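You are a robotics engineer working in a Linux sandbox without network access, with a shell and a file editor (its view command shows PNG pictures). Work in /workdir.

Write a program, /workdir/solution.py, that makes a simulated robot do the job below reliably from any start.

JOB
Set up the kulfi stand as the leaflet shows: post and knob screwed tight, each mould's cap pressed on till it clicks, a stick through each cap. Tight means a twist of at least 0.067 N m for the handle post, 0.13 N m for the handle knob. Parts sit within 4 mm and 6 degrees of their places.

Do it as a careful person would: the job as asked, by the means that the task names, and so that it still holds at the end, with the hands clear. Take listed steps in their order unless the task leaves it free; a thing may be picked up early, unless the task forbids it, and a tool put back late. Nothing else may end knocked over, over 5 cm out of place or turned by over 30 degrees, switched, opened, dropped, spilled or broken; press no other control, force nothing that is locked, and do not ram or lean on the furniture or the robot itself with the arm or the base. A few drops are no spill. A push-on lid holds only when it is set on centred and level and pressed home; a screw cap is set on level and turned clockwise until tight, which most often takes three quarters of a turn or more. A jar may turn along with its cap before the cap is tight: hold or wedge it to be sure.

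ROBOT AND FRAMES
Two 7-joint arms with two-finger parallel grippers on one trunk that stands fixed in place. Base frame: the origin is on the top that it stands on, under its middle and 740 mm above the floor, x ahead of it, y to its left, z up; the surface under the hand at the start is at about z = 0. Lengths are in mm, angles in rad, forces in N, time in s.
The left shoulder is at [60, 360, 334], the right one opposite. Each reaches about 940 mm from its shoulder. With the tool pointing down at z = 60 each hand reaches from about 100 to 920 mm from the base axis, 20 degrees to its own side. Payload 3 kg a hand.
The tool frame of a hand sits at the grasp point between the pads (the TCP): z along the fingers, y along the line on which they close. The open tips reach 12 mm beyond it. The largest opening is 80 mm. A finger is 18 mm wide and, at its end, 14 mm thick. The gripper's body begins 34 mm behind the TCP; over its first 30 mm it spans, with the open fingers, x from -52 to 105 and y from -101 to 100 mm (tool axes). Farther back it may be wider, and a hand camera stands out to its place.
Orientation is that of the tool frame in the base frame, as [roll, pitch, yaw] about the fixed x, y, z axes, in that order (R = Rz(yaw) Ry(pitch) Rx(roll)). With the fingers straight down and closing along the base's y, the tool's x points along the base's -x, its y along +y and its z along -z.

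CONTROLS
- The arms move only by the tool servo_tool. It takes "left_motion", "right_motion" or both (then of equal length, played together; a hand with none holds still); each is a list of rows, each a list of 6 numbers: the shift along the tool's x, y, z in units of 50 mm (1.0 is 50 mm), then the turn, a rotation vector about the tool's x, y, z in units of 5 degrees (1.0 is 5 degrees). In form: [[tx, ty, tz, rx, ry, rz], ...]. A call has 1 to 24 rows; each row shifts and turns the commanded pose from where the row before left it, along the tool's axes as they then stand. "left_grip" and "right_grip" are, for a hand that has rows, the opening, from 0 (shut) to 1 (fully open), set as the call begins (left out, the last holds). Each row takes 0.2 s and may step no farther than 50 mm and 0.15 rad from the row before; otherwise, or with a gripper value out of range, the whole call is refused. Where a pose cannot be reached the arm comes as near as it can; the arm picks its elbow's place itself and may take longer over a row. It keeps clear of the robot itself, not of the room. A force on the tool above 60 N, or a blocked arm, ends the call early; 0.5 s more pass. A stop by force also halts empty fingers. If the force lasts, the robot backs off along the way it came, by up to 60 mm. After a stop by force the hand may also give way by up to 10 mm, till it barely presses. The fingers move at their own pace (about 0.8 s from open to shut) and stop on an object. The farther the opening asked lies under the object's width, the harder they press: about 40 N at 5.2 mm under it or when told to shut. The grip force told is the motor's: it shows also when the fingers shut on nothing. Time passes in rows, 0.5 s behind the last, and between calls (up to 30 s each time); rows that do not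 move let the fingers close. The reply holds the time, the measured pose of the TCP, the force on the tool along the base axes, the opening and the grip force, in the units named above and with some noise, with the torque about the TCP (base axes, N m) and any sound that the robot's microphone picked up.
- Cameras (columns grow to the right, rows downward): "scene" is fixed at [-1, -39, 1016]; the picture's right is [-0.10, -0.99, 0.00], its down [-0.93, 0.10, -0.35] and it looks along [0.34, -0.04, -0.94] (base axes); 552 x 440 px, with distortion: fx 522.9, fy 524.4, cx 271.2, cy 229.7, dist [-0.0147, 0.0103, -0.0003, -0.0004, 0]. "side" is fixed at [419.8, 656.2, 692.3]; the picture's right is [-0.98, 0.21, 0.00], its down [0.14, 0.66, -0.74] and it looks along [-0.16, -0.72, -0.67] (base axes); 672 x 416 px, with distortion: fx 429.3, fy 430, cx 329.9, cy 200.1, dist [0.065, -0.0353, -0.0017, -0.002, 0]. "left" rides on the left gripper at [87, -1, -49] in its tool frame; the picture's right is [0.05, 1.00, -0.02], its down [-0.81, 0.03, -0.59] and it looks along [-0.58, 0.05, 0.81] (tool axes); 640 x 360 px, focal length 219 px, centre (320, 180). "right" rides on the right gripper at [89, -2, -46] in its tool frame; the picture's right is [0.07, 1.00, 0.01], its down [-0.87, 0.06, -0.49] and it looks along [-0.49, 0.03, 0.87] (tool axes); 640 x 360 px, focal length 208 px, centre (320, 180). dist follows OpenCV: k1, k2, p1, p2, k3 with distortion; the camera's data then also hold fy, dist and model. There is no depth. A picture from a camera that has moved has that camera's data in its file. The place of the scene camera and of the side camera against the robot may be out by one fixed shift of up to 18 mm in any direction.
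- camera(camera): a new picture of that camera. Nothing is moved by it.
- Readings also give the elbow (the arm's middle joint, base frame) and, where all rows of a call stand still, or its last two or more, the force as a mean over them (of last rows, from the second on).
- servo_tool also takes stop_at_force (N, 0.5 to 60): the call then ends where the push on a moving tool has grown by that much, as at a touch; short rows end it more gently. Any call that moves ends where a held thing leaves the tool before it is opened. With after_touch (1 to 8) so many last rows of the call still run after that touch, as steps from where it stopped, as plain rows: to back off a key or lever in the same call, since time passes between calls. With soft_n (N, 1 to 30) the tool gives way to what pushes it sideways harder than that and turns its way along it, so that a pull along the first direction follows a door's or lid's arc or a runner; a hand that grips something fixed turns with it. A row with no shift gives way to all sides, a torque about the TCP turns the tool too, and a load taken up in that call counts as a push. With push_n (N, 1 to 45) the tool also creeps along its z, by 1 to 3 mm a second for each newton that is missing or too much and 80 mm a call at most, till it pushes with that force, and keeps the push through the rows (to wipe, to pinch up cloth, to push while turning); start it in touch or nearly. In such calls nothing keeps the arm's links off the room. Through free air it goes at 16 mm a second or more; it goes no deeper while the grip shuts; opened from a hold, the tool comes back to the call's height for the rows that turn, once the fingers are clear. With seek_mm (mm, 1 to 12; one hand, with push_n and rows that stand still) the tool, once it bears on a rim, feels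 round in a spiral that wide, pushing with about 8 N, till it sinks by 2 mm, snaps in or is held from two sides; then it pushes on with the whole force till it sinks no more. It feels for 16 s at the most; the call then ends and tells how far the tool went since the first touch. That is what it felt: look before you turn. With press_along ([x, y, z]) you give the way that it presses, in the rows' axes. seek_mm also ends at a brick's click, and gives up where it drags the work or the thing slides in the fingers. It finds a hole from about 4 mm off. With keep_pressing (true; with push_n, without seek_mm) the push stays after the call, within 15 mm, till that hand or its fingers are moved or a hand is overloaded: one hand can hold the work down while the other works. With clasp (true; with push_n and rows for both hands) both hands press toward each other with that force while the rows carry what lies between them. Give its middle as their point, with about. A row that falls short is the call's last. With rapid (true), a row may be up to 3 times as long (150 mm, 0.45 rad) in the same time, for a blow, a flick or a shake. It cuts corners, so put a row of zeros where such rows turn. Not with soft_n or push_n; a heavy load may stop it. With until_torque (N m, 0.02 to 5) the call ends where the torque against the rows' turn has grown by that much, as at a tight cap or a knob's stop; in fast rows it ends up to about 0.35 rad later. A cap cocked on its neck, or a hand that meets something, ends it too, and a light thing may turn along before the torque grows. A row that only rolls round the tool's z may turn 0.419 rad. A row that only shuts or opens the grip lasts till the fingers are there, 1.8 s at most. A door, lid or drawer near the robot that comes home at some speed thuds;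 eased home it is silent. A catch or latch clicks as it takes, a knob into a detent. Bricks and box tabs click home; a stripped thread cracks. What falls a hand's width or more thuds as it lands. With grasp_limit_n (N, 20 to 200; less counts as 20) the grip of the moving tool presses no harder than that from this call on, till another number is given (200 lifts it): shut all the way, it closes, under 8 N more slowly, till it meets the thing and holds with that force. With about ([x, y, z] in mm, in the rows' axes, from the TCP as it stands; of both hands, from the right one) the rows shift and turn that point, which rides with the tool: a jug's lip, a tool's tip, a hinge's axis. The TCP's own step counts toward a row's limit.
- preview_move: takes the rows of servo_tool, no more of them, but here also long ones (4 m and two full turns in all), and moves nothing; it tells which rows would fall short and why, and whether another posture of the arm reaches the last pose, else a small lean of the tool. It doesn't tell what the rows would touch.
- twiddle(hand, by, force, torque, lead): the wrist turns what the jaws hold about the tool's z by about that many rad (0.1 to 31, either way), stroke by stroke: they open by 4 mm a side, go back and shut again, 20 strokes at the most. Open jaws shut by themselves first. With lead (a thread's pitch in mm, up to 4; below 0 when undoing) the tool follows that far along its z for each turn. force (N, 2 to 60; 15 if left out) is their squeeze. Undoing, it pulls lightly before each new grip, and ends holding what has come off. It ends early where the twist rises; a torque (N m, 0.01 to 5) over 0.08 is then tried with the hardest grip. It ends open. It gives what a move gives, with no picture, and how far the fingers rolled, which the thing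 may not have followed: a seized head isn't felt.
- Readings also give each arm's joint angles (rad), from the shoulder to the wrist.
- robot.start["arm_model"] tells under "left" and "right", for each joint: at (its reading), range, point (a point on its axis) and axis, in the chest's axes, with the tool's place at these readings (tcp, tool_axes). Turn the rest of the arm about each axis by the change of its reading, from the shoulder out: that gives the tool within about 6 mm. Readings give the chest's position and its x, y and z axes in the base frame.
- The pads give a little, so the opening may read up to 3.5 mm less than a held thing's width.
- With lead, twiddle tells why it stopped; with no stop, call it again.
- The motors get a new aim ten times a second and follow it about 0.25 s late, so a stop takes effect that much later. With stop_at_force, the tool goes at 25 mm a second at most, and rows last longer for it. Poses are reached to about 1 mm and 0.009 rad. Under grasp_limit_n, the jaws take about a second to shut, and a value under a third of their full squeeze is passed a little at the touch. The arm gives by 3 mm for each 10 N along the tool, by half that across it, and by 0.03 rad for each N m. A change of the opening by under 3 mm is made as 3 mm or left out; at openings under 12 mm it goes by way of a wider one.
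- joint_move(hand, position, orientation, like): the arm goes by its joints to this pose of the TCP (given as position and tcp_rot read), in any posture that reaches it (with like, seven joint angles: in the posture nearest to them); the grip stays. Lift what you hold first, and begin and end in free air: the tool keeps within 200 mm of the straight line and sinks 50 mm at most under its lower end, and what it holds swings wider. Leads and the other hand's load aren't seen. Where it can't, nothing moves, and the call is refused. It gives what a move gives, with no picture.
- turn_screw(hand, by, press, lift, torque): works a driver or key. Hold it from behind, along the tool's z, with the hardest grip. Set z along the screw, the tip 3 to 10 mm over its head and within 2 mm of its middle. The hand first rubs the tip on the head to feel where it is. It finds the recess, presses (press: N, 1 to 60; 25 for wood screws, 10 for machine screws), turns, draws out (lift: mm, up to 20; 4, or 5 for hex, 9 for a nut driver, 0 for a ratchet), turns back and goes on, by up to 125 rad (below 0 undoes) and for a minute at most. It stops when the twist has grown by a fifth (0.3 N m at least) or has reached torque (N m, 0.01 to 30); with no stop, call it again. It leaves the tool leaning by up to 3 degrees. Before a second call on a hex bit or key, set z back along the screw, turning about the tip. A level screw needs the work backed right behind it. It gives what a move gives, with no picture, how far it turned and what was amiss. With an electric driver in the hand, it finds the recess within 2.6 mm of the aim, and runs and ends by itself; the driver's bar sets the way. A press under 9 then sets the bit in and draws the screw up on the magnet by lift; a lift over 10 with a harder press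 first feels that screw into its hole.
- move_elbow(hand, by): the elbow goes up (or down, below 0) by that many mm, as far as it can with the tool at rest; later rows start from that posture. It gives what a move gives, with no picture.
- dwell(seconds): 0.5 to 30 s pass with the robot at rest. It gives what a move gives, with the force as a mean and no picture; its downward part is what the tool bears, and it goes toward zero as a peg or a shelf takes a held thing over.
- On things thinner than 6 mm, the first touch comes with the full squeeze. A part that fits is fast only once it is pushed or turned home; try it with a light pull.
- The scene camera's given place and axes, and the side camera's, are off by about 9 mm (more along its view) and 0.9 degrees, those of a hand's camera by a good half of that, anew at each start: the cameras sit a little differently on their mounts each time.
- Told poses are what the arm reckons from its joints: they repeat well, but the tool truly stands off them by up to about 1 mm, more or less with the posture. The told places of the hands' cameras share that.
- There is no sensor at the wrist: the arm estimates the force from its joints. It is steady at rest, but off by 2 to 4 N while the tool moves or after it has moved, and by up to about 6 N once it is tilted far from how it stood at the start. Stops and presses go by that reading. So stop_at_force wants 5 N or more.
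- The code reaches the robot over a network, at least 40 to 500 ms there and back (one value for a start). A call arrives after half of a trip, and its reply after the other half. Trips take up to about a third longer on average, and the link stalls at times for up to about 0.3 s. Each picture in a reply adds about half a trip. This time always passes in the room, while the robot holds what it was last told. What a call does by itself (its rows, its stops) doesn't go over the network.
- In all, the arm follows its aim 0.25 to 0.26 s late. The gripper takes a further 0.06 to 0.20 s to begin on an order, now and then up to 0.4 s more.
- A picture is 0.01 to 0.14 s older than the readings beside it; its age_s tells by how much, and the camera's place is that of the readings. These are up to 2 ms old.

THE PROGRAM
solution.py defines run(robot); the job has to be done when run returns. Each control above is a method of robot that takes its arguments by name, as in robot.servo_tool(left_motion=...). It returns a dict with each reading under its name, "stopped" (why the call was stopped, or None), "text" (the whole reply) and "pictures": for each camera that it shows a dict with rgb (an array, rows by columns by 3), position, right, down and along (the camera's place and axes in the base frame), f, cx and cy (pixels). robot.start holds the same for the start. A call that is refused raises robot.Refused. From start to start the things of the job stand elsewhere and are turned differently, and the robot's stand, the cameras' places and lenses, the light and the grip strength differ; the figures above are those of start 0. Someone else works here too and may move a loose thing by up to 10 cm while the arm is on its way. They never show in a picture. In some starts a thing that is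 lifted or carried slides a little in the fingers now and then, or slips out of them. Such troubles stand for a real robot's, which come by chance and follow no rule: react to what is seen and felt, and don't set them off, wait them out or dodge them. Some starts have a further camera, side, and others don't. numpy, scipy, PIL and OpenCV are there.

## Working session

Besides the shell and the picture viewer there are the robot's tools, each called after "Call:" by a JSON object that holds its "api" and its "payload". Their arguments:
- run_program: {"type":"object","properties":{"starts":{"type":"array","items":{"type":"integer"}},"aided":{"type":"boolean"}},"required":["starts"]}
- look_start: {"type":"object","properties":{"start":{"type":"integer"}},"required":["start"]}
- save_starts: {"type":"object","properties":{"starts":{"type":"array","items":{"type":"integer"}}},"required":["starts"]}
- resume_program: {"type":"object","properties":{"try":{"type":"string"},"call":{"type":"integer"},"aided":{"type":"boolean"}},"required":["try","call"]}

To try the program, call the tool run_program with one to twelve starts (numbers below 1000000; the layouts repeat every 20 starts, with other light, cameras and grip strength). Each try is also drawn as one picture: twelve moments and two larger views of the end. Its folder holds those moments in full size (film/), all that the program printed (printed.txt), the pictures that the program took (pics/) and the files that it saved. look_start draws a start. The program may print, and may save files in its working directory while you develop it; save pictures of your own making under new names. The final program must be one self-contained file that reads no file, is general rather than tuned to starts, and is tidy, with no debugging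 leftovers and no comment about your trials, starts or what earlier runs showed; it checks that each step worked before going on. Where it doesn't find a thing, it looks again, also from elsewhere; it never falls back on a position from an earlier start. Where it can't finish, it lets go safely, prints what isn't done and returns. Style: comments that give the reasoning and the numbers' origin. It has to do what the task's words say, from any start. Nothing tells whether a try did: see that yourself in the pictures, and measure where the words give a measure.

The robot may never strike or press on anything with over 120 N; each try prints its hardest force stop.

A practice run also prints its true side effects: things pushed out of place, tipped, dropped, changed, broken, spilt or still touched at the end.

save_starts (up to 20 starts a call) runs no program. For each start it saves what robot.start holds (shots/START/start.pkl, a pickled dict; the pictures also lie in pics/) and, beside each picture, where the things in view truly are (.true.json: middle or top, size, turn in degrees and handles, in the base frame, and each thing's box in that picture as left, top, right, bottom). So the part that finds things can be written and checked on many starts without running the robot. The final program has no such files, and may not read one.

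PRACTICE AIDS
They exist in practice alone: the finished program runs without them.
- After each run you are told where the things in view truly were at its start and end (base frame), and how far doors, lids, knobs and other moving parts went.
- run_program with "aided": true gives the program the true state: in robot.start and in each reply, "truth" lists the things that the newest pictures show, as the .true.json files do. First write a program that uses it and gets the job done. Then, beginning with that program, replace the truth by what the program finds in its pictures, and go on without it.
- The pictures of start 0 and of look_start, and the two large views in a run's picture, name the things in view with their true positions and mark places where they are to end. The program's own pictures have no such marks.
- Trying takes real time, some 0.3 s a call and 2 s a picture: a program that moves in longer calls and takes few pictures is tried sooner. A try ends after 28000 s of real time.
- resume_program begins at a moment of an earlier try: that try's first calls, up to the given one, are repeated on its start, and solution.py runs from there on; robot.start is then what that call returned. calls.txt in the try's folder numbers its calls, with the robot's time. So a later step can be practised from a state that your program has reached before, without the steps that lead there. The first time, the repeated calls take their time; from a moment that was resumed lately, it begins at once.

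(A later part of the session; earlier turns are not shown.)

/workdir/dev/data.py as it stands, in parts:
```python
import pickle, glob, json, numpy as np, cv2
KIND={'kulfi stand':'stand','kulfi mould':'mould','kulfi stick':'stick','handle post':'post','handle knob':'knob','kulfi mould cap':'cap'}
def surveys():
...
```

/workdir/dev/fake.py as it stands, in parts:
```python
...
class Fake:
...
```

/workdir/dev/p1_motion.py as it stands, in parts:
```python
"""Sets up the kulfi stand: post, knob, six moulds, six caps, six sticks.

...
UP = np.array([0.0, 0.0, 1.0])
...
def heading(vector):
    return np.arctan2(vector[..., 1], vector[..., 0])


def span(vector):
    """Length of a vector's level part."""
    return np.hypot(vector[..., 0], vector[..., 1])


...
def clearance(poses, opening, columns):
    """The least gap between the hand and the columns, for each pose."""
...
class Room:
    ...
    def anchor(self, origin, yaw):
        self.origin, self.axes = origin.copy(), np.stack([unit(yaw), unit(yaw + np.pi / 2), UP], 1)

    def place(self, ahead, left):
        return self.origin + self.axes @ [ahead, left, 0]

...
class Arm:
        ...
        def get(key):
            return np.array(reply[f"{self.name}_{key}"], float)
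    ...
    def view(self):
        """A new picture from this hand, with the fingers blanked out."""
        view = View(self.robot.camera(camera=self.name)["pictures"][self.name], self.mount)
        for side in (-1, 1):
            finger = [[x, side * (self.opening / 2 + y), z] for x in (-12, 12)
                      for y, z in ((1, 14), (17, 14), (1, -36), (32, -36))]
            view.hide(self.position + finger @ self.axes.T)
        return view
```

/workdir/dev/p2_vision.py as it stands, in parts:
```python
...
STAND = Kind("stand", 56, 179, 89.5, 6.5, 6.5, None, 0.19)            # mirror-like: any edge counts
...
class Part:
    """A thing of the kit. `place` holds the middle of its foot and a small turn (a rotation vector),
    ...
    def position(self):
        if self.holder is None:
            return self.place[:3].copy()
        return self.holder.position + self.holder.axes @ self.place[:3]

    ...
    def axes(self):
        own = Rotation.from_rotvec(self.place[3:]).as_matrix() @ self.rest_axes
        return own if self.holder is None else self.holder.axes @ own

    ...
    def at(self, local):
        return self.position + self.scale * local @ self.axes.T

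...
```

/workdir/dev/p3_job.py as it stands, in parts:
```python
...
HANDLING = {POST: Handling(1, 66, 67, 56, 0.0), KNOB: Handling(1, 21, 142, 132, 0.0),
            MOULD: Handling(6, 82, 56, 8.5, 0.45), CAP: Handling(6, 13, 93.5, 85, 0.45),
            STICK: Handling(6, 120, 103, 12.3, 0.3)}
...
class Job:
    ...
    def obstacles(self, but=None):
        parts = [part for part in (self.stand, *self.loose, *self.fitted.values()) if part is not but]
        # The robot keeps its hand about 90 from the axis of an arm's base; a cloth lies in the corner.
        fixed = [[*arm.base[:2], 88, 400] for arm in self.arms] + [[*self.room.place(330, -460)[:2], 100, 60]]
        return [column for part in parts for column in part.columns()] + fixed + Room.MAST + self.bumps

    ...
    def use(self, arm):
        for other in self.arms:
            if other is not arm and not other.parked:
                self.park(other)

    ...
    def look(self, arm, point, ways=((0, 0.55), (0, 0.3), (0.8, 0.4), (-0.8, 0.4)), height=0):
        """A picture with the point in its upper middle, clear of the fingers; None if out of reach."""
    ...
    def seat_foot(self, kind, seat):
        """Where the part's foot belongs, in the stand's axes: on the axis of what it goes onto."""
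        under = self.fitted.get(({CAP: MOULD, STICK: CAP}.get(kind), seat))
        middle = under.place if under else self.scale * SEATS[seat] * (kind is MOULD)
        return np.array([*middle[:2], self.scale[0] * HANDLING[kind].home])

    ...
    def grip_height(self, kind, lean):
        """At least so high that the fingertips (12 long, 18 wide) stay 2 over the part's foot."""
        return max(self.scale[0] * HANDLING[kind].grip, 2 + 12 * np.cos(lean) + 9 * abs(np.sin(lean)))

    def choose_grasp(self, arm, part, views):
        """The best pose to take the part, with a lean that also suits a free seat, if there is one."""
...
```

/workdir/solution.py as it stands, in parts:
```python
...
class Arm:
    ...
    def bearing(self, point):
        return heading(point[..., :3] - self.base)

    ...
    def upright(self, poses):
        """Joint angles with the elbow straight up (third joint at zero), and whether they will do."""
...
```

```bash
cd /workdir/dev; cat > hook.py <<'EOF'


# ======== development hook ========
import pickle, time, traceback, functools
np.set_printoptions(precision=2, suppress=True, linewidth=220)
_LOG = open('log.txt', 'w'); _S = dict(clock=0, n=0, truth=[], rec=[], job=None, depth=0)
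def log(*a): print(f"[{_S['n']} {_S['clock']:.0f}s]", *a, file=_LOG, flush=True)
class _Spy:
    def __init__(s, robot): s._r = robot; s.start = robot.start; s.Refused = robot.Refused; _S['rec'].append(('start', {}, robot.start))
    def __getattr__(s, name):
        f = getattr(s._r, name)
        def call(**k):
            try: d = f(**k)
            except s.Refused as e:
                _S['rec'].append((name, k, str(e))); log('REFUSED', name, e); raise
            _S['n'] += 1; _S['clock'] = d.get('clock', _S['clock'])
            if d.get('truth'): _S['truth'] = d['truth']
            e = dict(d)
            if e.get('pictures'): e['pictures'] = {c: dict(p, rgb=cv2.imencode('.png', p['rgb'], [cv2.IMWRITE_PNG_COMPRESSION, 1])[1] if _KEEP else None) for c, p in e['pictures'].items()}
            _S['rec'].append((name, k, e))
            if d.get('stopped'): log('   stopped:', str(d['stopped'])[:110])
            if d.get('heard'): log('   heard:', d['heard'])
            return d
        return call
_KEEP = False
def _short(x):
    if isinstance(x, Arm): return x.name
    if isinstance(x, Kind): return x.name
    if isinstance(x, Part): return f'{x.kind.name}{x.position}'
    if isinstance(x, View): return 'V'
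    if isinstance(x, (list, tuple)): return '(' + ','.join(_short(y) for y in x[:4]) + ')'
    if isinstance(x, float): return f'{x:.2f}'
    return str(x)
def _wrap(cls, name, before=False, after=None):
    f = getattr(cls, name)
    @functools.wraps(f)
    def g(self, *a, **k):
        if before: log('>', name, *map(_short, a))
        try: r = f(self, *a, **k)
        except Trouble as e:
            if not hasattr(e, 'told'):
                e.told = 1; log('!! TROUBLE', e, 'in', '/'.join(fr.name for fr in traceback.extract_tb(e.__traceback__) if fr.name != 'g'))
            raise
        if after: log('<', name, *map(_short, a), '=', after(self, r, *a))
        return r
    setattr(cls, name, g)
_NAMES = {'stand': 'kulfi stand', 'mould': 'kulfi mould', 'stick': 'kulfi stick', 'post': 'handle post', 'knob': 'handle knob', 'cap': 'kulfi mould cap'}
def _err(part):
    c = part.at(UP * (33.5 if part.kind is STAND else part.kind.height / 2))
    T = [t for t in _S['truth'] if t['name'] == _NAMES[part.kind.name] and span(c - t['centre']) < 30]
    return '' if not T else 'err' + str((c - min(T, key=lambda t: span(c - t['centre']))['centre']).round(1))
def _loose(job):
    return ' | '.join(f'{k.name} ' + ' '.join(f'({p.position[0]:.0f},{p.position[1]:.0f},{p.position[2]:.0f}:{p.likeness:.2f})' for p in job.loose if p.kind is k) for k in HANDLING if any(p.kind is k for p in job.loose))
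exec(_HOOKS)
_run = run
def run(robot):
    t = time.time()
    try: _run(_Spy(robot))
    except Exception: log(traceback.format_exc()); raise
    finally:
        log('END real', round(time.time() - t), 'cpu', round(time.process_time()), 'pics', sum(r[0] == 'camera' for r in _S['rec']))
        pickle.dump(_S['rec'], open('rec.pkl', 'wb'))
EOF
cat > hooks.txt <<'EOF'
_res = lambda s, r, *a: _short(r)
_wrap(Job, 'find_stand', 1, lambda s, r: f'{s.stand.place} {s.scale} {_err(s.stand)} room {np.degrees(heading(s.room.axes[:, 0])):.0f}')
_wrap(Job, 'calibrate', 1, lambda s, r, a: f'{a.mount * [1, 1, 1, 57, 57, 57]} {s.stand.place} {s.scale[0]:.3f} {_err(s.stand)}\n     {_loose(s)}')
_wrap(Job, 'add', 1)
_wrap(Job, 'take', 0, lambda s, r, *a: f'open {r.opening:.1f} w {r.held.width:.1f} held {r.held.place}')
_wrap(Job, 'nearest', 0, lambda s, r, *a: f'{r.place} {r.likeness:.2f} {_err(r)}')
_wrap(Job, 'choose_grasp', 0, _res)
_wrap(Job, 'bring', 0, lambda s, r, a: f'{_short(r)} held {a.held.place * [1, 1, 1, 57, 57, 57]}')
_wrap(Job, 'track_stand', 0, lambda s, r, a: f'{r:.2f} {s.stand.place[[0, 1, 2, 5]] * [1, 1, 1, 57.3]} {_err(s.stand)}')
for _n in ('lower', 'over_handle'): _wrap(Job, _n, 0, _res)
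for _n in ('tighten', 'turn_stand', 'recover', 'push_cap', 'withdraw'): _wrap(Job, _n, 1)
_wrap(Arm, 'mean_twist', 0, lambda s, r, *a: f'{r:.3f} z {s.pose[2]:.1f} yaw {s.pose[3]:.2f} push {s.push:.1f}')
EOF
cat > build <<'EOF'
#!/bin/bash
# build [final]
cd /workdir/dev; cat p1_motion.py p2_vision.py p3_job.py > /tmp/w/lib.py
if [ "$1" = final ]; then cp /tmp/w/lib.py ../solution.py; else
{ cat /tmp/w/lib.py; echo; echo "_HOOKS = r'''"; cat hooks.txt; echo "'''"; cat hook.py; } > ../solution.py; fi
python3 -m py_compile ../solution.py && (python3 -m pyflakes /tmp/w/lib.py 2>/dev/null; wc -l /tmp/w/lib.py)
rm -rf ../__pycache__
EOF
./build; cd /tmp/w; cat > plan.py <<'EOF'
import sys, time; sys.path.insert(0,'/workdir/dev')
import numpy as np, lib as M, fake
np.set_printoptions(precision=2, suppress=True, linewidth=200)
K={'kulfi mould':M.MOULD,'kulfi stick':M.STICK,'handle post':M.POST,'handle knob':M.KNOB,'kulfi mould cap':M.CAP}
def setup(n):
    r=fake.Fake(n,M); j=M.Job(r); T=r.start['truth']
    st=[t for t in T if t['name']=='kulfi stand'][0]; s=st['size'][0]/179
    j.scale[:]=s; j.stand.place[:]=[*st['centre'][:2],st['centre'][2]-33.5*s,0,0,np.radians(st['yaw'])]
    j.room.anchor(j.stand.position*[1,1,0],np.radians(st['yaw']+90))
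    j.loose=[M.Part(K[t['name']],np.array(t['centre'])-M.UP*s*K[t['name']].height/2,j.scale) for t in T if t['name'] in K]
    return j
if __name__=='__main__':
  for n in map(int,sys.argv[1:]):
    j=setup(n)
    for kind in (M.POST,M.KNOB):
        ps=[p for p in j.loose if p.kind is kind]
        if not ps: print(n,kind.name,'not in truth'); continue
        p=ps[0]; t=time.time()
        try:
            j.use(j.left); j.look(j.left,p.position); r=j.choose_grasp(j.left,p,[j.left.view()])
        except M.Trouble as e: r=e
        print(n,kind.name,p.position,'r',round(M.span(p.position-j.left.base)),r,round(time.time()-t,1))
        j.loose.remove(p); j.fitted[kind,0]=M.Part(kind,j.seat_foot(kind,0),j.scale,j.stand)
EOF
python3 plan.py $(seq 0 19)
```

```text
1230 /tmp/w/lib.py
0 post [253.   177.     8.12] r 266 (array([253.  , 177.  ,  69.33,  -0.76,   0.3 ]), True) 0.5
0 knob [ 98.   233.     0.41] r 133 (array([ 98.  , 233.  ,  19.88,  -1.54,   0.9 ]), True) 0.2
1 post [246.   183.    -0.64] r 257 (array([246.  , 183.  ,  69.41,  -0.76,   0.3 ]), True) 0.5
1 knob [122.   139.    -9.27] r 230 (array([122.  , 139.  ,  13.02,  -4.7 ,  -0.45]), True) 0.4
2 post [198.   257.     6.32] r 172 (array([198.  , 257.  ,  74.9 ,  -1.03,   0.7 ]), True) 0.3
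2 knob [167.   233.     6.01] r 166 (array([167.  , 233.  ,  27.83,  -0.87,   0.7 ]), True) 0.3
3 post [247.   43.    3.6] r 368 (array([247.  ,  43.  ,  73.28,  -1.04,   0.  ]), True) 0.6
3 knob [287.  156.    2.8] r 305 the left hand can't get at a knob 0.2
4 post [206.   325.     6.08] r 150 (array([206.  , 325.  ,  75.03,  -0.1 ,   0.8 ]), True) 0.3
4 knob [167.   301.     5.94] r 122 (array([167.  , 301.  ,  27.88,  -0.77,   0.9 ]), True) 0.2
5 post [227.  147.    4.8] r 270 (array([227.  , 147.  ,  72.64,  -0.91,   0.3 ]), True) 0.5
5 knob [239.   248.     5.15] r 211 (array([239.  , 248.  ,  26.74,  -1.47,   0.6 ]), True) 0.3
6 post [188.   349.    -2.12] r 128 (array([188.  , 349.  ,  59.46,  -0.48,   0.9 ]), True) 0.3
6 knob [ 92.   466.    -9.66] r 111 the left hand can't get at a knob 0.2
7 post [251.   126.     3.48] r 302 (array([251.  , 126.  ,  68.74,  -0.89,   0.15]), True) 0.6
7 knob [ 97.   147.    -4.36] r 216 (array([ 97.  , 147.  ,  16.41,  -1.4 ,   0.6 ]), True) 0.3
8 post [129.    87.     1.52] r 282 (array([129.  ,  87.  ,  68.26,  -1.98,   0.3 ]), True) 0.5
8 knob [ 34.   106.    -6.64] r 255 the left hand can't get at a knob 0.1
9 post [234.   313.     5.96] r 180 (array([234.  , 313.  ,  70.49,  -0.53,   0.7 ]), True) 0.3
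9 knob [285.   292.     5.78] r 235 the left hand can't get at a knob 0.2
10 post [259.   258.     2.32] r 224 (array([259.  , 258.  ,  70.9 ,  -0.47,   0.45]), True) 0.4
10 knob [220.   331.     2.01] r 163 (array([220.  , 331.  ,  23.83,  -0.31,   0.7 ]), True) 0.3
11 post [240.   310.     3.24] r 187 (array([240.  , 310.  ,  68.87,  -1.19,   0.8 ]), True) 0.4
11 knob [246.   348.     3.57] r 186 the left hand can't get at a knob 0.2
12 post [229.   94.    3.6] r 315 (array([229.  ,  94.  ,  73.28,  -1.  ,   0.15]), True) 0.6
12 knob [136.  123.   -5.2] r 249 (array([136.  , 123.  ,  16.97,  -4.79,  -0.45]), True) 0.4
13 post [226.   310.     7.12] r 173 (array([226.  , 310.  ,  77.54,  -0.29,   0.7 ]), True) 0.4
13 knob [199.   414.     6.66] r 149 (array([199.  , 414.  ,  29.07,  -0.15,   0.8 ]), True) 0.3
14 post [204.  162.    4.2] r 245 (array([204.  , 162.  ,  68.36,  -0.94,   0.45]), True) 0.4
14 knob [ 27.   177.    -4.15] r 186 the left hand can't get at a knob 0.2
15 post [119.   84.   -1.8] r 282 (array([119.  ,  84.  ,  62.36,  -0.18,   0.45]), True) 0.4
15 knob [-26.    73.    -9.15] r 300 the left hand can't get at a knob 0.1
16 post [241.   338.     2.84] r 182 (array([241.  , 338.  ,  72.16,  -0.12,   0.7 ]), True) 0.4
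16 knob [207.   400.     2.87] r 152 (array([207.  , 400.  ,  24.93,  -0.39,   0.8 ]), True) 0.3
17 post [207.   230.     1.08] r 196 (array([207.  , 230.  ,  70.03,  -0.46,   0.6 ]), True) 0.3
17 knob [163.   235.     0.94] r 162 (array([163.  , 235.  ,  22.88,  -1.01,   0.7 ]), True) 0.3
18 post [242.   280.     7.16] r 199 (array([242.  , 280.  ,  69.84,   0.24,   0.7 ]), True) 0.4
18 knob [277.   408.     7.13] r 222 (array([277.  , 408.  ,  27.07,  -3.32,  -0.45]), True) 0.5
19 post [282.  253.    0.4] r 246 (array([282.  , 253.  ,  62.72,  -0.45,   0.45]), True) 0.4
19 knob [171.  251.   -6.8] r 156 (array([171.  , 251.  ,  13.03,  -1.56,   0.8 ]), True) 0.3/tmp/w/lib.py:1221: RuntimeWarning: invalid value encountered in divide
  return np.clip(2.5 * (0.85 - (ground(yaws) / pale).min(-1)), 0, 1).mean(1)
```

```bash
cd /tmp/w; cat > plan2.py <<'EOF'
from plan import *
for n in map(int,sys.argv[1:]):
    j=setup(n); j.loose=[p for p in j.loose if p.kind is not M.POST]; j.fitted[M.POST,0]=M.Part(M.POST,j.seat_foot(M.POST,0),j.scale,j.stand)
    p=[p for p in j.loose if p.kind is M.KNOB][0]; cols=j.obstacles(p)
    print(n,'knob',p.position,'s',j.scale,'bearing',round(float(j.left.bearing(p.position)),2),[ (np.array(c)-[*p.position[:2],0,p.position[2]]).round().tolist() for c in cols if M.span(np.array(c[:3])-p.position)-c[2]<135 and c[2]>7])
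    for arm in j.arms:
      out=[]
      for lean in (-0.9,-0.75,-0.6,-0.45,-0.3,-0.15,0,0.15,0.3,0.45,0.6,0.75,0.9,1.0,1.1):
        poses=np.array([[*(p.position+j.grip_height(M.KNOB,lean)*M.UP),arm.bearing(p.position)+t,lean] for t in np.radians(np.arange(-210,211,3))])
        ok=arm.upright(poses)[1]
        if ok.any():
            g=M.clearance(poses[ok],p.width+10,cols); out.append(f'{lean}:{g.max():.0f}@{poses[ok][g.argmax(),3]:.2f}')
      print('   ',arm.name,' '.join(out))
EOF
python3 plan2.py 3 6 8 9 11 14 15; grep -i -n "knob" /workdir/runs/025_start3/solution.py | head -20
```

```text
3 knob [287.  156.    2.8] s [1.06] bearing -0.73 [[50.0, 39.0, 22.0, 90.0], [99.0, -47.0, 22.0, 90.0], [120.0, 26.0, 22.0, 90.0]]
    left -0.9:-9@-4.19 -0.75:-8@-4.24 -0.6:-6@-4.29 -0.45:-5@-4.35 -0.3:-9@-4.40 -0.15:-11@-3.19 0:-5@-3.19 0.15:0@-3.14 0.3:-4@-1.36 0.45:-5@-1.20 0.6:-6@-1.15 0.75:-1@-2.09 0.9:9@-2.15 1.0:12@-2.15 1.1:21@-2.20
    right -0.9:-19@4.51 -0.75:-19@4.51 -0.6:-19@4.51 -0.45:-8@1.00 -0.3:3@0.63 -0.15:-5@1.68 0:-5@3.09 0.15:1@3.09 0.3:9@2.99 0.45:10@2.99 0.6:5@2.83 0.75:3@2.73 0.9:3@2.52 1.0:-18@1.99 1.1:-19@1.37
6 knob [ 92.   466.    -9.66] s [0.93] bearing 1.28 [[152.0, -14.0, 20.0, 87.0], [-32.0, -106.0, 88.0, 410.0]]
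    left -0.9:10@-1.86 0.9:-6@1.28 1.0:5@1.28 1.1:10@1.28
    right 
8 knob [ 34.   106.    -6.64] s [1.01] bearing -1.67 [[-34.0, -106.0, 52.0, 82.0], [11.0, -106.0, 35.0, 117.0], [-84.0, -106.0, 45.0, 127.0], [-49.0, -106.0, 25.0, 2007.0]]
    left 
    right -0.9:32@3.88 -0.75:39@4.09 -0.6:28@3.83 0.6:27@0.68 0.75:34@0.79 0.9:32@0.74 1.0:31@0.68 1.1:31@0.68
9 knob [285.   292.     5.78] s [0.98] bearing -0.29 [[44.0, 127.0, 21.0, 83.0], [40.0, 39.0, 21.0, 83.0], [36.0, -49.0, 21.0, 83.0]]
    left -0.9:-17@-2.70 -0.75:-17@-2.44 -0.6:-17@-2.44 -0.45:-16@-2.34 -0.3:-18@-2.75 0.3:-17@-1.24 0.45:-17@-1.24 0.6:-17@0.70 0.75:-17@0.70 0.9:-17@0.44 1.0:-17@0.28 1.1:-17@0.28
    right -0.9:-18@2.81 -0.75:-18@3.44 -0.6:-18@2.50 -0.45:-0@0.24 -0.3:-4@0.03 -0.15:-7@4.33 0:-6@3.07 0.15:1@3.07 0.3:7@3.12 0.45:6@3.12 0.6:5@3.18 0.75:-18@0.30 0.9:-18@-0.38 1.0:-19@-0.02 1.1:-19@-0.02
11 knob [246.   348.     3.57] s [0.99] bearing -0.06 [[118.0, 48.0, 21.0, 85.0], [86.0, 2.0, 21.0, 85.0], [-186.0, 12.0, 88.0, 396.0]]
    left -0.9:-15@-3.41 -0.75:-12@-3.41 -0.6:-7@-3.47 0.6:-14@0.57 0.75:-16@0.51 0.9:-11@-1.48 1.0:-4@-1.53 1.1:3@-1.58
    right -0.9:-16@2.88 -0.75:-6@1.42 -0.6:-7@1.37 -0.45:2@0.58 -0.3:8@0.58 -0.15:10@2.57 0:13@2.47 0.15:17@2.41 0.3:9@3.72 0.45:10@3.62 0.6:-7@4.51 0.75:-6@4.56 0.9:-17@-0.10 1.0:-18@-0.10 1.1:-20@-0.15
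14 knob [ 27.   177.    -4.15] s [0.97] bearing -1.75 [[33.0, 183.0, 88.0, 404.0], [-27.0, -177.0, 52.0, 79.0]]
    left -0.9:10@-3.53 -0.6:29@-4.26 0.6:34@-1.17 0.9:14@-3.06 1.0:16@-3.06 1.1:18@-3.06
    right -0.9:-17@3.31 -0.75:-14@3.26 0.6:-26@0.38 0.75:-14@0.11 0.9:-17@0.17 1.0:-17@0.17 1.1:-20@0.22
15 knob [-26.    73.    -9.15] s [0.97] bearing -1.86 [[26.0, -73.0, 52.0, 84.0], [71.0, -73.0, 35.0, 119.0], [-24.0, -73.0, 45.0, 129.0], [11.0, -73.0, 25.0, 2009.0]]
    left 
    right 
```

```bash
cd /workdir; ls shots/15/pics shots/8/pics shots/55/pics runs/027_start35/pics | head -60; cat dev/crop.py; python3 dev/crop.py v/a.png 2 600 shots/15/pics/000_scene.png:230:360:90 shots/8/pics/000_scene.png:230:360:90
```

```text
runs/027_start35/pics:
000_left.json
000_left.png
000_right.json
000_right.png
000_scene.json
000_scene.png
000_side.json
000_side.png
001_left.json
001_left.png
002_right.json
002_right.png
008_left.json
008_left.png
011_left.json
011_left.png
015_left.json
015_left.png
018_left.json
018_left.png
022_right.json
022_right.png
025_left.json
025_left.png
031_left.json
031_left.png
035_left.json
035_left.png
038_left.json
038_left.png
042_left.json
042_left.png
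045_left.json
045_left.png
049_left.json
049_left.png
055_right.json
055_right.png
059_right.json
059_right.png
062_right.json
062_right.png
068_right.json
068_right.png
072_right.json
072_right.png
078_right.json
078_right.png
081_right.json
081_right.png
085_right.json
085_right.png
088_right.json
088_right.png
095_right.json
095_right.png

shots/15/pics:
000_left.json
import sys,cv2,numpy as np
# usage: crop.py out cols size  file:cx:cy:half[:rot] ...
out,cols,size=sys.argv[1],int(sys.argv[2]),int(sys.argv[3])
ims=[]
for a in sys.argv[4:]:
    p=a.split(':'); im=cv2.imread(p[0]); cx,cy,h=map(int,p[1:4])
    im=cv2.copyMakeBorder(im,h,h,h,h,0)[cy:cy+2*h,cx:cx+2*h]
    im=cv2.resize(im,(size,size),interpolation=cv2.INTER_CUBIC)
    im=(255*(im/255.)**0.7).astype(np.uint8)
    if len(p)>4: im=im[::-1,::-1].copy()
    ims.append(im)
while len(ims)%cols: ims.append(np.zeros_like(ims[0]))
cv2.imwrite(out,np.vstack([np.hstack(ims[i:i+cols]) for i in range(0,len(ims),cols)]))
```

View /workdir/v/a.png

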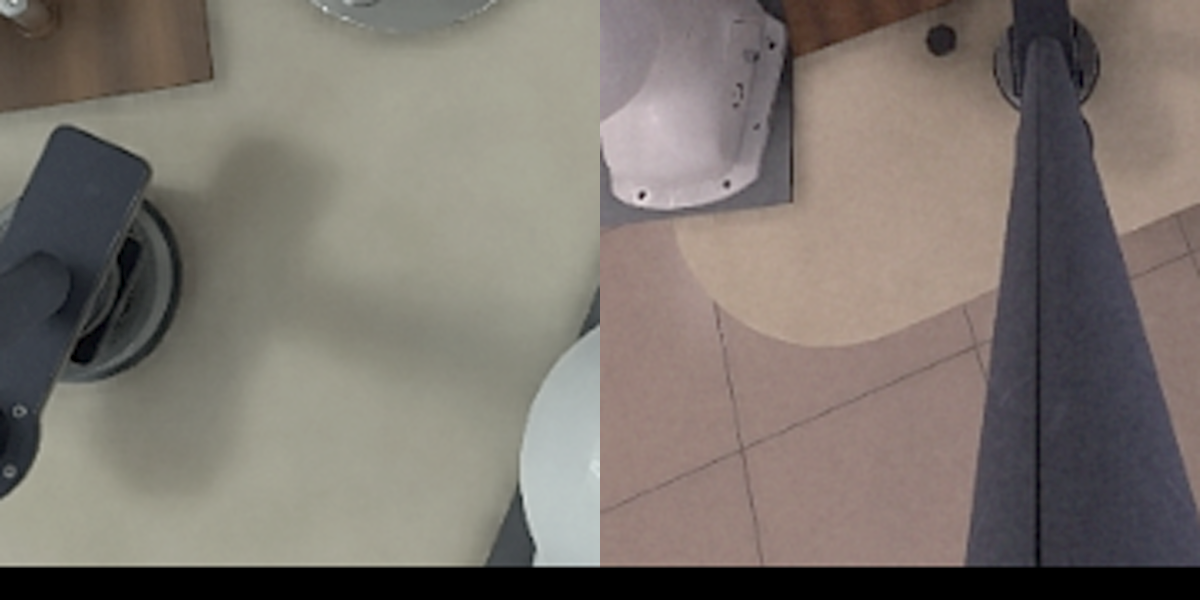

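```bash
cd /workdir; cat dev/mont.py | head -5; python3 dev/mont.py v/a.png 2 1.0 shots/15/pics/000_scene.png runs/027_start35/pics/000_scene.png runs/027_start35/pics/000_side.png shots/8/pics/000_scene.png
```

```text
import sys,cv2,glob,numpy as np
def mont(files,out,cols=3,scale=1.0):
    ims=[]
    for f in files:
        im=cv2.imread(f) if isinstance(f,str) else f
```

View /workdir/v/a.png

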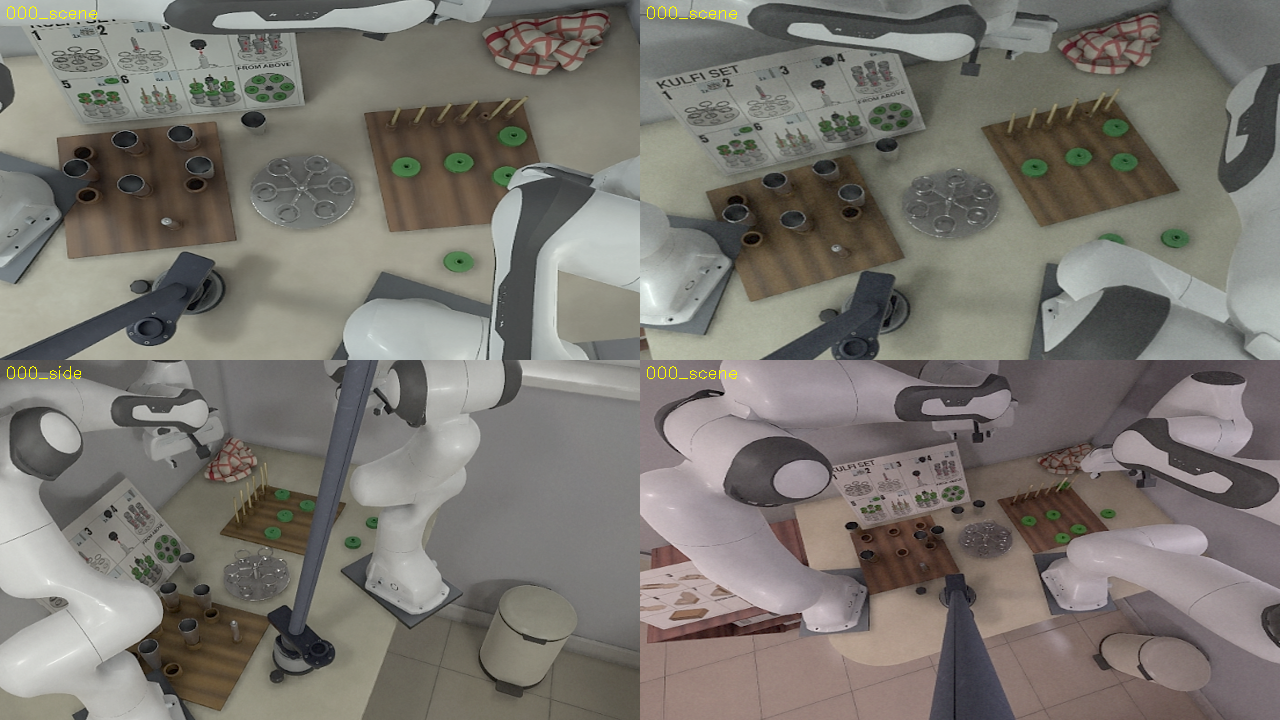

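Call:
{"api": "run_program", "payload": {"starts": [7], "aided": true}}

```text
start 7: the program ran to its end; ended at 1083 s after 818 calls; force stops 0; side effects: none; picture: runs/029_start7/film.png
truly, at the start (base frame, mm): kulfi stand middle [319.0, -58.0, 29.0], turned -88.0 degrees; kulfi mould middle [348.0, 213.0, 46.0], turned 142.0 degrees; kulfi stick middle [462.0, -219.0, 68.0], turned 94.0 degrees; kulfi mould middle [466.0, -38.0, 38.0], turned -88.0 degrees; kulfi stick middle [465.0, -258.0, 68.0], turned 94.0 degrees; kulfi mould middle [368.0, 111.0, 46.0], turned 48.0 degrees; kulfi stick middle [467.0, -298.0, 68.0], turned 94.0 degrees; kulfi mould middle [422.0, 281.0, 46.0], turned -118.0 degrees; kulfi stick middle [470.0, -337.0, 68.0], turned 94.0 degrees; kulfi mould middle [425.0, 191.0, 46.0], turned -24.0 degrees; kulfi stick middle [473.0, -377.0, 68.0], turned 94.0 degrees; kulfi mould middle [428.0, 102.0, 46.0], turned 86.0 degrees; kulfi stick middle [476.0, -417.0, 68.0], turned 94.0 degrees; handle post middle [251.0, 126.0, 46.0], turned 111.0 degrees; handle knob middle [97.0, 147.0, 8.0], turned -21.0 degrees; kulfi mould cap middle [303.0, -303.0, 13.0], turned 8.0 degrees
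truly, at the end (base frame, mm): kulfi stand middle [316.0, -57.0, 29.0], turned -112.0 degrees; kulfi mould middle [278.0, -10.0, 46.0], turned -71.0 degrees; kulfi stick middle [462.0, -219.0, 68.0], turned 94.0 degrees; kulfi mould middle [353.0, -105.0, 46.0], turned -109.0 degrees; kulfi stick middle [465.0, -258.0, 68.0], turned 94.0 degrees; kulfi mould middle [255.0, -67.0, 46.0], turned -30.0 degrees; kulfi stick middle [467.0, -298.0, 68.0], turned 94.0 degrees; kulfi mould middle [339.0, -1.0, 46.0], turned -90.0 degrees; kulfi stick middle [470.0, -337.0, 68.0], turned 94.0 degrees; kulfi mould middle [377.0, -49.0, 46.0], turned -43.0 degrees; kulfi stick middle [473.0, -377.0, 68.0], turned 94.0 degrees; kulfi mould middle [294.0, -114.0, 46.0], turned 58.0 degrees; kulfi stick middle [476.0, -417.0, 68.0], turned 94.0 degrees; handle post middle [316.0, -57.0, 94.0], turned -17.0 degrees; handle knob middle [316.0, -57.0, 138.0], turned -150.0 degrees; kulfi mould cap middle [353.0, -105.0, 88.0], turned -2.0 degrees
Trying again: the right hand can't look there
Trying again: the right hand can't look there
Trying again: the right hand can't look there
Trying again: the right hand can't look there
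Trying again: the right hand can't look there
Trying again: the right hand can't look there
Trying again: the right hand can't look there
Trying again: the right hand can't look there
Trying again: the right hand can't look there
Trying again: the right hand can't look there
Trying again: the right hand can't get at a cap
Trying again: the right hand can't get at a cap
Trying again: the left hand can't look there
Trying again: the left hand can't look there
Trying again: the left hand can't look there
Trying again: the left hand can't look there
Not done: the left hand can't look there
```

```bash
cd /workdir; wc -l runs/029_start7/log.txt; dev/lg 200 1000 | head -120
```

```text
222 runs/029_start7/log.txt
/workdir/runs/029_start7 09:04
[0 0s] > find_stand
[5 14s] < find_stand = [321. -57. -5. 0. 0. 0.52] [1.02] err[2. 1. 0.2] room 4
[5 14s] > calibrate right
[38 54s] < calibrate right = [-0.81 -2.32 4.08 0.58 0.31 -0.24] [318.96 -57.98 -3.94 0. 0. 0.56] 0.989 err[-0. 0. 0.2]
 mould (428,102,3:0.99) (465,-38,-4:0.97) (368,111,3:0.97) | cap (358,-237,3:0.98) (303,-304,4:0.98) (365,-434,4:0.97) (254,-429,4:0.97) (519,-422,4:0.76) (176,-520,-3:0.69) | stick (464,-258,2:0.75) 
[38 54s] > calibrate left
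[74 106s] < calibrate left = [-1.66 6.44 -0.39 -0.29 0.33 0.12] [319.36 -58.1 -2.62 0. 0. 0.56] 0.989 err[0.4 -0.1 1.5]
 post (251,126,4:0.79) | knob (98,146,-3:0.60) | mould (429,102,5:0.98) (368,111,5:0.98) (348,212,4:0.97) (426,191,5:0.96) (466,-38,-3:0.95) (423,280,4:0.94) | cap (365,-433,6:0.97) (254,-429,4:0.97) 
[74 106s] > add post 0
[84 121s] < nearest post [250.72 125.68 4.29] = [251.1 125.56 3.91 0. 0. 0.] 0.91 err[0.1 -0.4 0.5]
[86 121s] < choose_grasp left post[251.1 125.56 3.91] (V,V,V) = ([251.1 125.56 69.21 -0.89 0.15],True)
[95 134s] < take post 0 = open 15.8 w 15.8 held [-10.11 0. 63.87 0. 0. 0.]
[100 138s] < track_stand (V) = 1.53 [319.18 -58.2 -2.62 33.17] err[0.2 -0.2 1.5]
[102 140s] < track_stand (V) = 1.47 [319.74 -57.84 -2.62 32.89] err[0.7 0.2 1.5]
[105 143s] < bring left = (0,[319. -57.84 117.44 -0.62 0.15]) held [-10.11 0. 63.87 0. 0. 0.]
[106 146s] stopped: stopped in row 10 (left hand): the force on the tool changed by as much as was asked; the commanded pose now l
[106 146s] < lower left [319. -57.84 122.88 -0.62 0.15] 8 = -2.18
[116 158s] < track_stand (V,V) = 0.46 [319.67 -58.08 -2.62 32.04] err[0.7 -1.1 1.5]
[116 158s] > tighten post
[124 170s] < over_handle post = (left,[319.67 -58.08 120.05 0.82 0.],4.70)
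[127 178s] < mean_twist 1 = 0.180 z 119.1 yaw -3.88 push 19.8
[129 180s] < mean_twist 1 = 0.190 z 120.0 yaw -3.88 push -1.1
[134 194s] < mean_twist 1 = 0.040 z 118.9 yaw -3.88 push 19.9
[136 197s] < mean_twist 1 = -0.090 z 119.6 yaw -3.88 push -1.6
[141 213s] < mean_twist 1 = 0.120 z 118.2 yaw -3.88 push 18.4
[143 215s] < mean_twist 1 = 0.160 z 119.4 yaw -3.88 push -3.0
[148 227s] < mean_twist 1 = -0.010 z 118.4 yaw -3.88 push 18.7
[150 229s] < mean_twist 1 = 0.060 z 119.4 yaw -3.88 push -1.1
[155 241s] < mean_twist 1 = 0.130 z 118.7 yaw -3.88 push 19.4
[157 243s] < mean_twist 1 = 0.020 z 119.6 yaw -3.89 push -1.8
[162 254s] stopped: stopped in row 15 (left hand): the torque grew by the amount asked; the commanded pose is now the measured one
[162 254s] < mean_twist 1 = 0.050 z 118.6 yaw -1.94 push -1.0
[164 257s] < mean_twist 1 = -0.130 z 119.9 yaw -1.94 push -3.8
[172 268s] < mean_twist 4 = 0.320 z 119.4 yaw 0.52 push 14.8
[177 273s] < mean_twist 4 = 0.107 z 120.1 yaw 0.52 push -0.9
[188 285s] < track_stand (V,V) = 6.40 [320.66 -58.71 -2.62 26.98] err[-0.3 -0.7 1.5]
[188 285s] > add knob 0
[200 294s] < nearest knob [97.81 146.53 -4.48] = [97.57 146.4 -5.15 0. 0. 0.] 0.81 err[0.6 -0.6 -0.8]
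[202 294s] < choose_grasp left knob[97.57 146.4 -5.15] (V,V,V) = ([97.57 146.4 15.62 -1.27 0.45],True)
[210 305s] < take knob 0 = open 29.0 w 30.7 held [-8.7 0. 19.05 0. 0. 0.]
[215 310s] < track_stand (V) = 0.71 [320.54 -58.37 -2.62 26.65] err[-0.5 -0.4 1.5]
[217 312s] < track_stand (V) = 0.82 [320.55 -58.69 -2.62 27.64] err[-0.5 -0.7 1.5]
[218 313s] < bring left = (0,[321.07 -59. 148.91 -0.62 0.45]) held [-8.7 0. 19.05 0. 0. 0.]
[219 315s] stopped: stopped in row 8 (left hand): the force on the tool changed by as much as was asked; the commanded pose now li
[219 315s] < lower left [321.07 -59. 155.83 -0.62 0.45] 8 = -0.43
[229 326s] < track_stand (V,V) = 0.51 [320.62 -58.57 -2.62 27.33] err[-0.4 -0.6 1.5]
[229 326s] > tighten knob
[239 341s] < over_handle knob = (left,[320.62 -58.57 150.72 0.82 0.],4.70)
[242 349s] < mean_twist 1 = 0.200 z 150.1 yaw -3.88 push 18.7
[244 351s] < mean_twist 1 = 0.200 z 150.1 yaw -3.88 push -2.0
[249 366s] < mean_twist 1 = 0.080 z 149.4 yaw -3.88 push 17.0
[251 368s] < mean_twist 1 = 0.140 z 150.4 yaw -3.88 push -1.1
[256 379s] < mean_twist 1 = 0.100 z 149.8 yaw -3.88 push 19.9
[258 382s] < mean_twist 1 = 0.080 z 149.8 yaw -3.89 push -1.5
[263 394s] < mean_twist 1 = -0.050 z 149.5 yaw -3.88 push 21.1
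[265 396s] < mean_twist 1 = -0.070 z 149.6 yaw -3.89 push -0.3
[270 410s] < mean_twist 1 = 0.230 z 148.9 yaw -3.88 push 19.0
[272 412s] < mean_twist 1 = 0.140 z 150.3 yaw -3.88 push -2.7
[277 424s] < mean_twist 1 = 0.250 z 149.3 yaw -3.88 push 20.0
[279 426s] < mean_twist 1 = 0.250 z 150.3 yaw -3.88 push -1.7
[284 442s] < mean_twist 1 = 0.090 z 149.0 yaw -3.88 push 20.0
[286 444s] < mean_twist 1 = 0.080 z 149.4 yaw -3.89 push -1.9
[291 452s] stopped: stopped in row 3 (left hand): the torque grew by the amount asked; the commanded pose is now the measured one
[291 452s] < mean_twist 1 = 0.200 z 149.4 yaw 0.53 push 0.3
[293 454s] < mean_twist 1 = 0.130 z 150.5 yaw 0.53 push -1.2
[301 464s] < mean_twist 4 = 0.817 z 150.6 yaw 0.54 push 18.6
[306 469s] < mean_twist 4 = 0.083 z 150.8 yaw 0.52 push -0.7
[317 481s] < track_stand (V,V) = 21.30 [320.08 -59.58 -2.62 8.17] err[0.1 -0.6 1.5]
[317 481s] > add mould 0
[327 492s] < nearest mould [348.45 212.19 4.49] = [348.29 212.31 4.4 0. 0. 0.] 0.98 err[0.3 -0.7 0.4]
[329 492s] < choose_grasp left mould[348.29 212.31 4.4] (V,V,V) = ([348.29 212.31 85.53 -0.47 0.45],True)
[336 504s] < take mould 0 = open 39.9 w 41.6 held [-35.66 0. 73.8 0. 0. 0.]
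[342 514s] < track_stand (V) = 1.12 [319.17 -59.49 -2.62 8.38] err[-0.8 -0.5 1.5]
[344 516s] < track_stand (V) = 0.25 [319.93 -59.51 -2.62 8.09] err[-0.1 -0.5 1.5]
[347 520s] < bring left = (2,[282.49 -11.59 86.62 -4.17 0.45]) held [-35.19 0.06 72.78 -0.09 -0.36 -0.05]
[348 524s] stopped: stopped in row 17 (left hand): the force on the tool changed by as much as was asked; the commanded pose now l
[348 524s] < lower left [282.49 -11.59 86.62 -4.17 0.45] 8 = 0.08
[359 541s] < track_stand (V,V) = 0.70 [319.9 -59.63 -2.62 8.66] err[-0.1 -0.6 1.5]
[359 541s] > add mould 0
[369 552s] < nearest mould [422.57 280.53 4.54] = [422.51 280.6 4.63 0. 0. 0.] 0.97 err[0.5 -0.4 0.7]
[371 552s] < choose_grasp left mould[422.51 280.6 4.63] (V,V,V) = ([422.51 280.6 85.76 -0.22 0.45],True)
[380 566s] < take mould 0 = open 39.6 w 41.6 held [-36.09 0. 73.63 0. 0. 0.]
[385 571s] < track_stand (V) = 0.44 [319.82 -59.45 -2.62 8.43] err[-0.2 -0.4 1.5]
[387 573s] < track_stand (V) = 0.69 [319.97 -59.19 -2.62 8.42] err[-0. -0.2 1.5]
[389 575s] < bring left = (1,[342.77 -3.01 86.81 0.27 0.46]) held [-35.29 0.09 72.94 0.12 -0.2 0.06]
[390 579s] stopped: stopped in row 16 (left hand): the force on the tool changed by as much as was asked; the commanded pose now l
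[390 579s] < lower left [342.77 -3.01 86.81 0.27 0.46] 8 = -0.31
[400 591s] < track_stand (V,V) = 0.78 [319.76 -59.91 -2.62 8.2] err[-0.2 -0.9 1.5]
[400 591s] > add mould 0
[411 602s] < nearest mould [368.51 110.74 4.59] = [368.59 110.96 4.46 0. 0. 0.] 0.98 err[0.6 -0. 0.5]
[413 602s] < choose_grasp left mould[368.59 110.96 4.46] (V,V,V) = ([368.59 110.96 85.58 -0.68 0.45],True)
[422 615s] < take mould 0 = open 40.6 w 41.6 held [-34.7 0. 73.33 0. 0. 0.]
[427 621s] < track_stand (V) = 0.59 [319.28 -59.64 -2.62 8.16] err[-0.7 -0.6 1.5]
[429 623s] < track_stand (V) = 0.42 [319.81 -59.89 -2.62 8.55] err[-0.2 -0.9 1.5]
[430 624s] < bring left = (3,[259.64 -69.62 85.48 -2.05 0.45]) held [-33.85 -0.41 72.16 -0.12 -0.23 -0.06]
[431 628s] stopped: stopped in row 16 (left hand): the force on the tool changed by as much as was asked; the commanded pose now l
[431 628s] < lower left [259.64 -69.62 85.48 -2.05 0.45] 8 = 0.02
[441 639s] < track_stand (V,V) = 0.32 [319.77 -60.01 -2.62 8.4] err[-0.2 -1. 1.5]
[441 639s] > add mould 0
[451 650s] < nearest mould [425.7 191.13 4.62] = [425.72 191.11 4.81 0. 0. 0.] 0.98 err[0.7 0.1 0.9]
[453 650s] < choose_grasp left mould[425.72 191.11 4.81] (V,V,V) = ([425.72 191.11 85.94 -0.43 0.45],True)
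[460 662s] < take mould 0 = open 40.6 w 41.6 held [-35.74 0. 72.55 0. 0. 0.]
[465 667s] < track_stand (V) = 0.12 [319.81 -59.9 -2.62 8.39] err[-0.2 -0.9 1.5]
[467 669s] < track_stand (V) = 0.13 [319.82 -59.97 -2.62 8.45] err[-0.2 -1. 1.5]
[470 672s] < bring left = (0,[380.33 -51.05 85.19 -0.78 0.46]) held [-34.8 -0.37 71.38 -0.14 -0.13 -0.07]
[471 676s] stopped: stopped in row 16 (left hand): the force on the tool changed by as much as was asked; the commanded pose now l
[471 676s] < lower left [380.33 -51.05 85.19 -0.78 0.46] 8 = 0.31
[481 686s] < track_stand (V,V) = 0.24 [319.86 -59.83 -2.62 8.36] err[-0.1 -0.8 1.5]
[481 686s] > add mould 0
[490 694s] < nearest mould [428.79 101.87 5.03] = [428.71 101.88 4.86 0. 0. 0.] 0.98 err[0.7 -0.1 0.9]
[492 694s] < choose_grasp left mould[428.71 101.88 4.86] (V,V,V) = ([428.71 101.88 85.98 -0.61 0.45],True)
[501 706s] < take mould 0 = open 40.6 w 41.6 held [-34.98 0. 73.08 0. 0. 0.]
[506 711s] < track_stand (V) = 0.70 [319.71 -60.38 -2.62 8.24] err[-0.3 -1.4 1.5]
[508 714s] < track_stand (V) = 0.60 [319.7 -59.83 -2.62 8.29] err[-0.3 -0.8 1.5]
[511 717s] < bring left = (4,[298.14 -117.2 86.25 -1.11 0.46]) held [-34.27 -0.33 72.81 -0.14 -0.36 -0.07]
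[512 721s] stopped: stopped in row 16 (left hand): the force on the tool changed by as much as was asked; the commanded pose now l
[512 721s] < lower left [298.14 -117.2 86.25 -1.11 0.46] 8 = -0.55
[520 728s] < track_stand (V,V) = 0.62 [320.1 -59.99 -2.62 8.47] err[0.1 -1. 1.5]
[520 728s] > add mould 0
```

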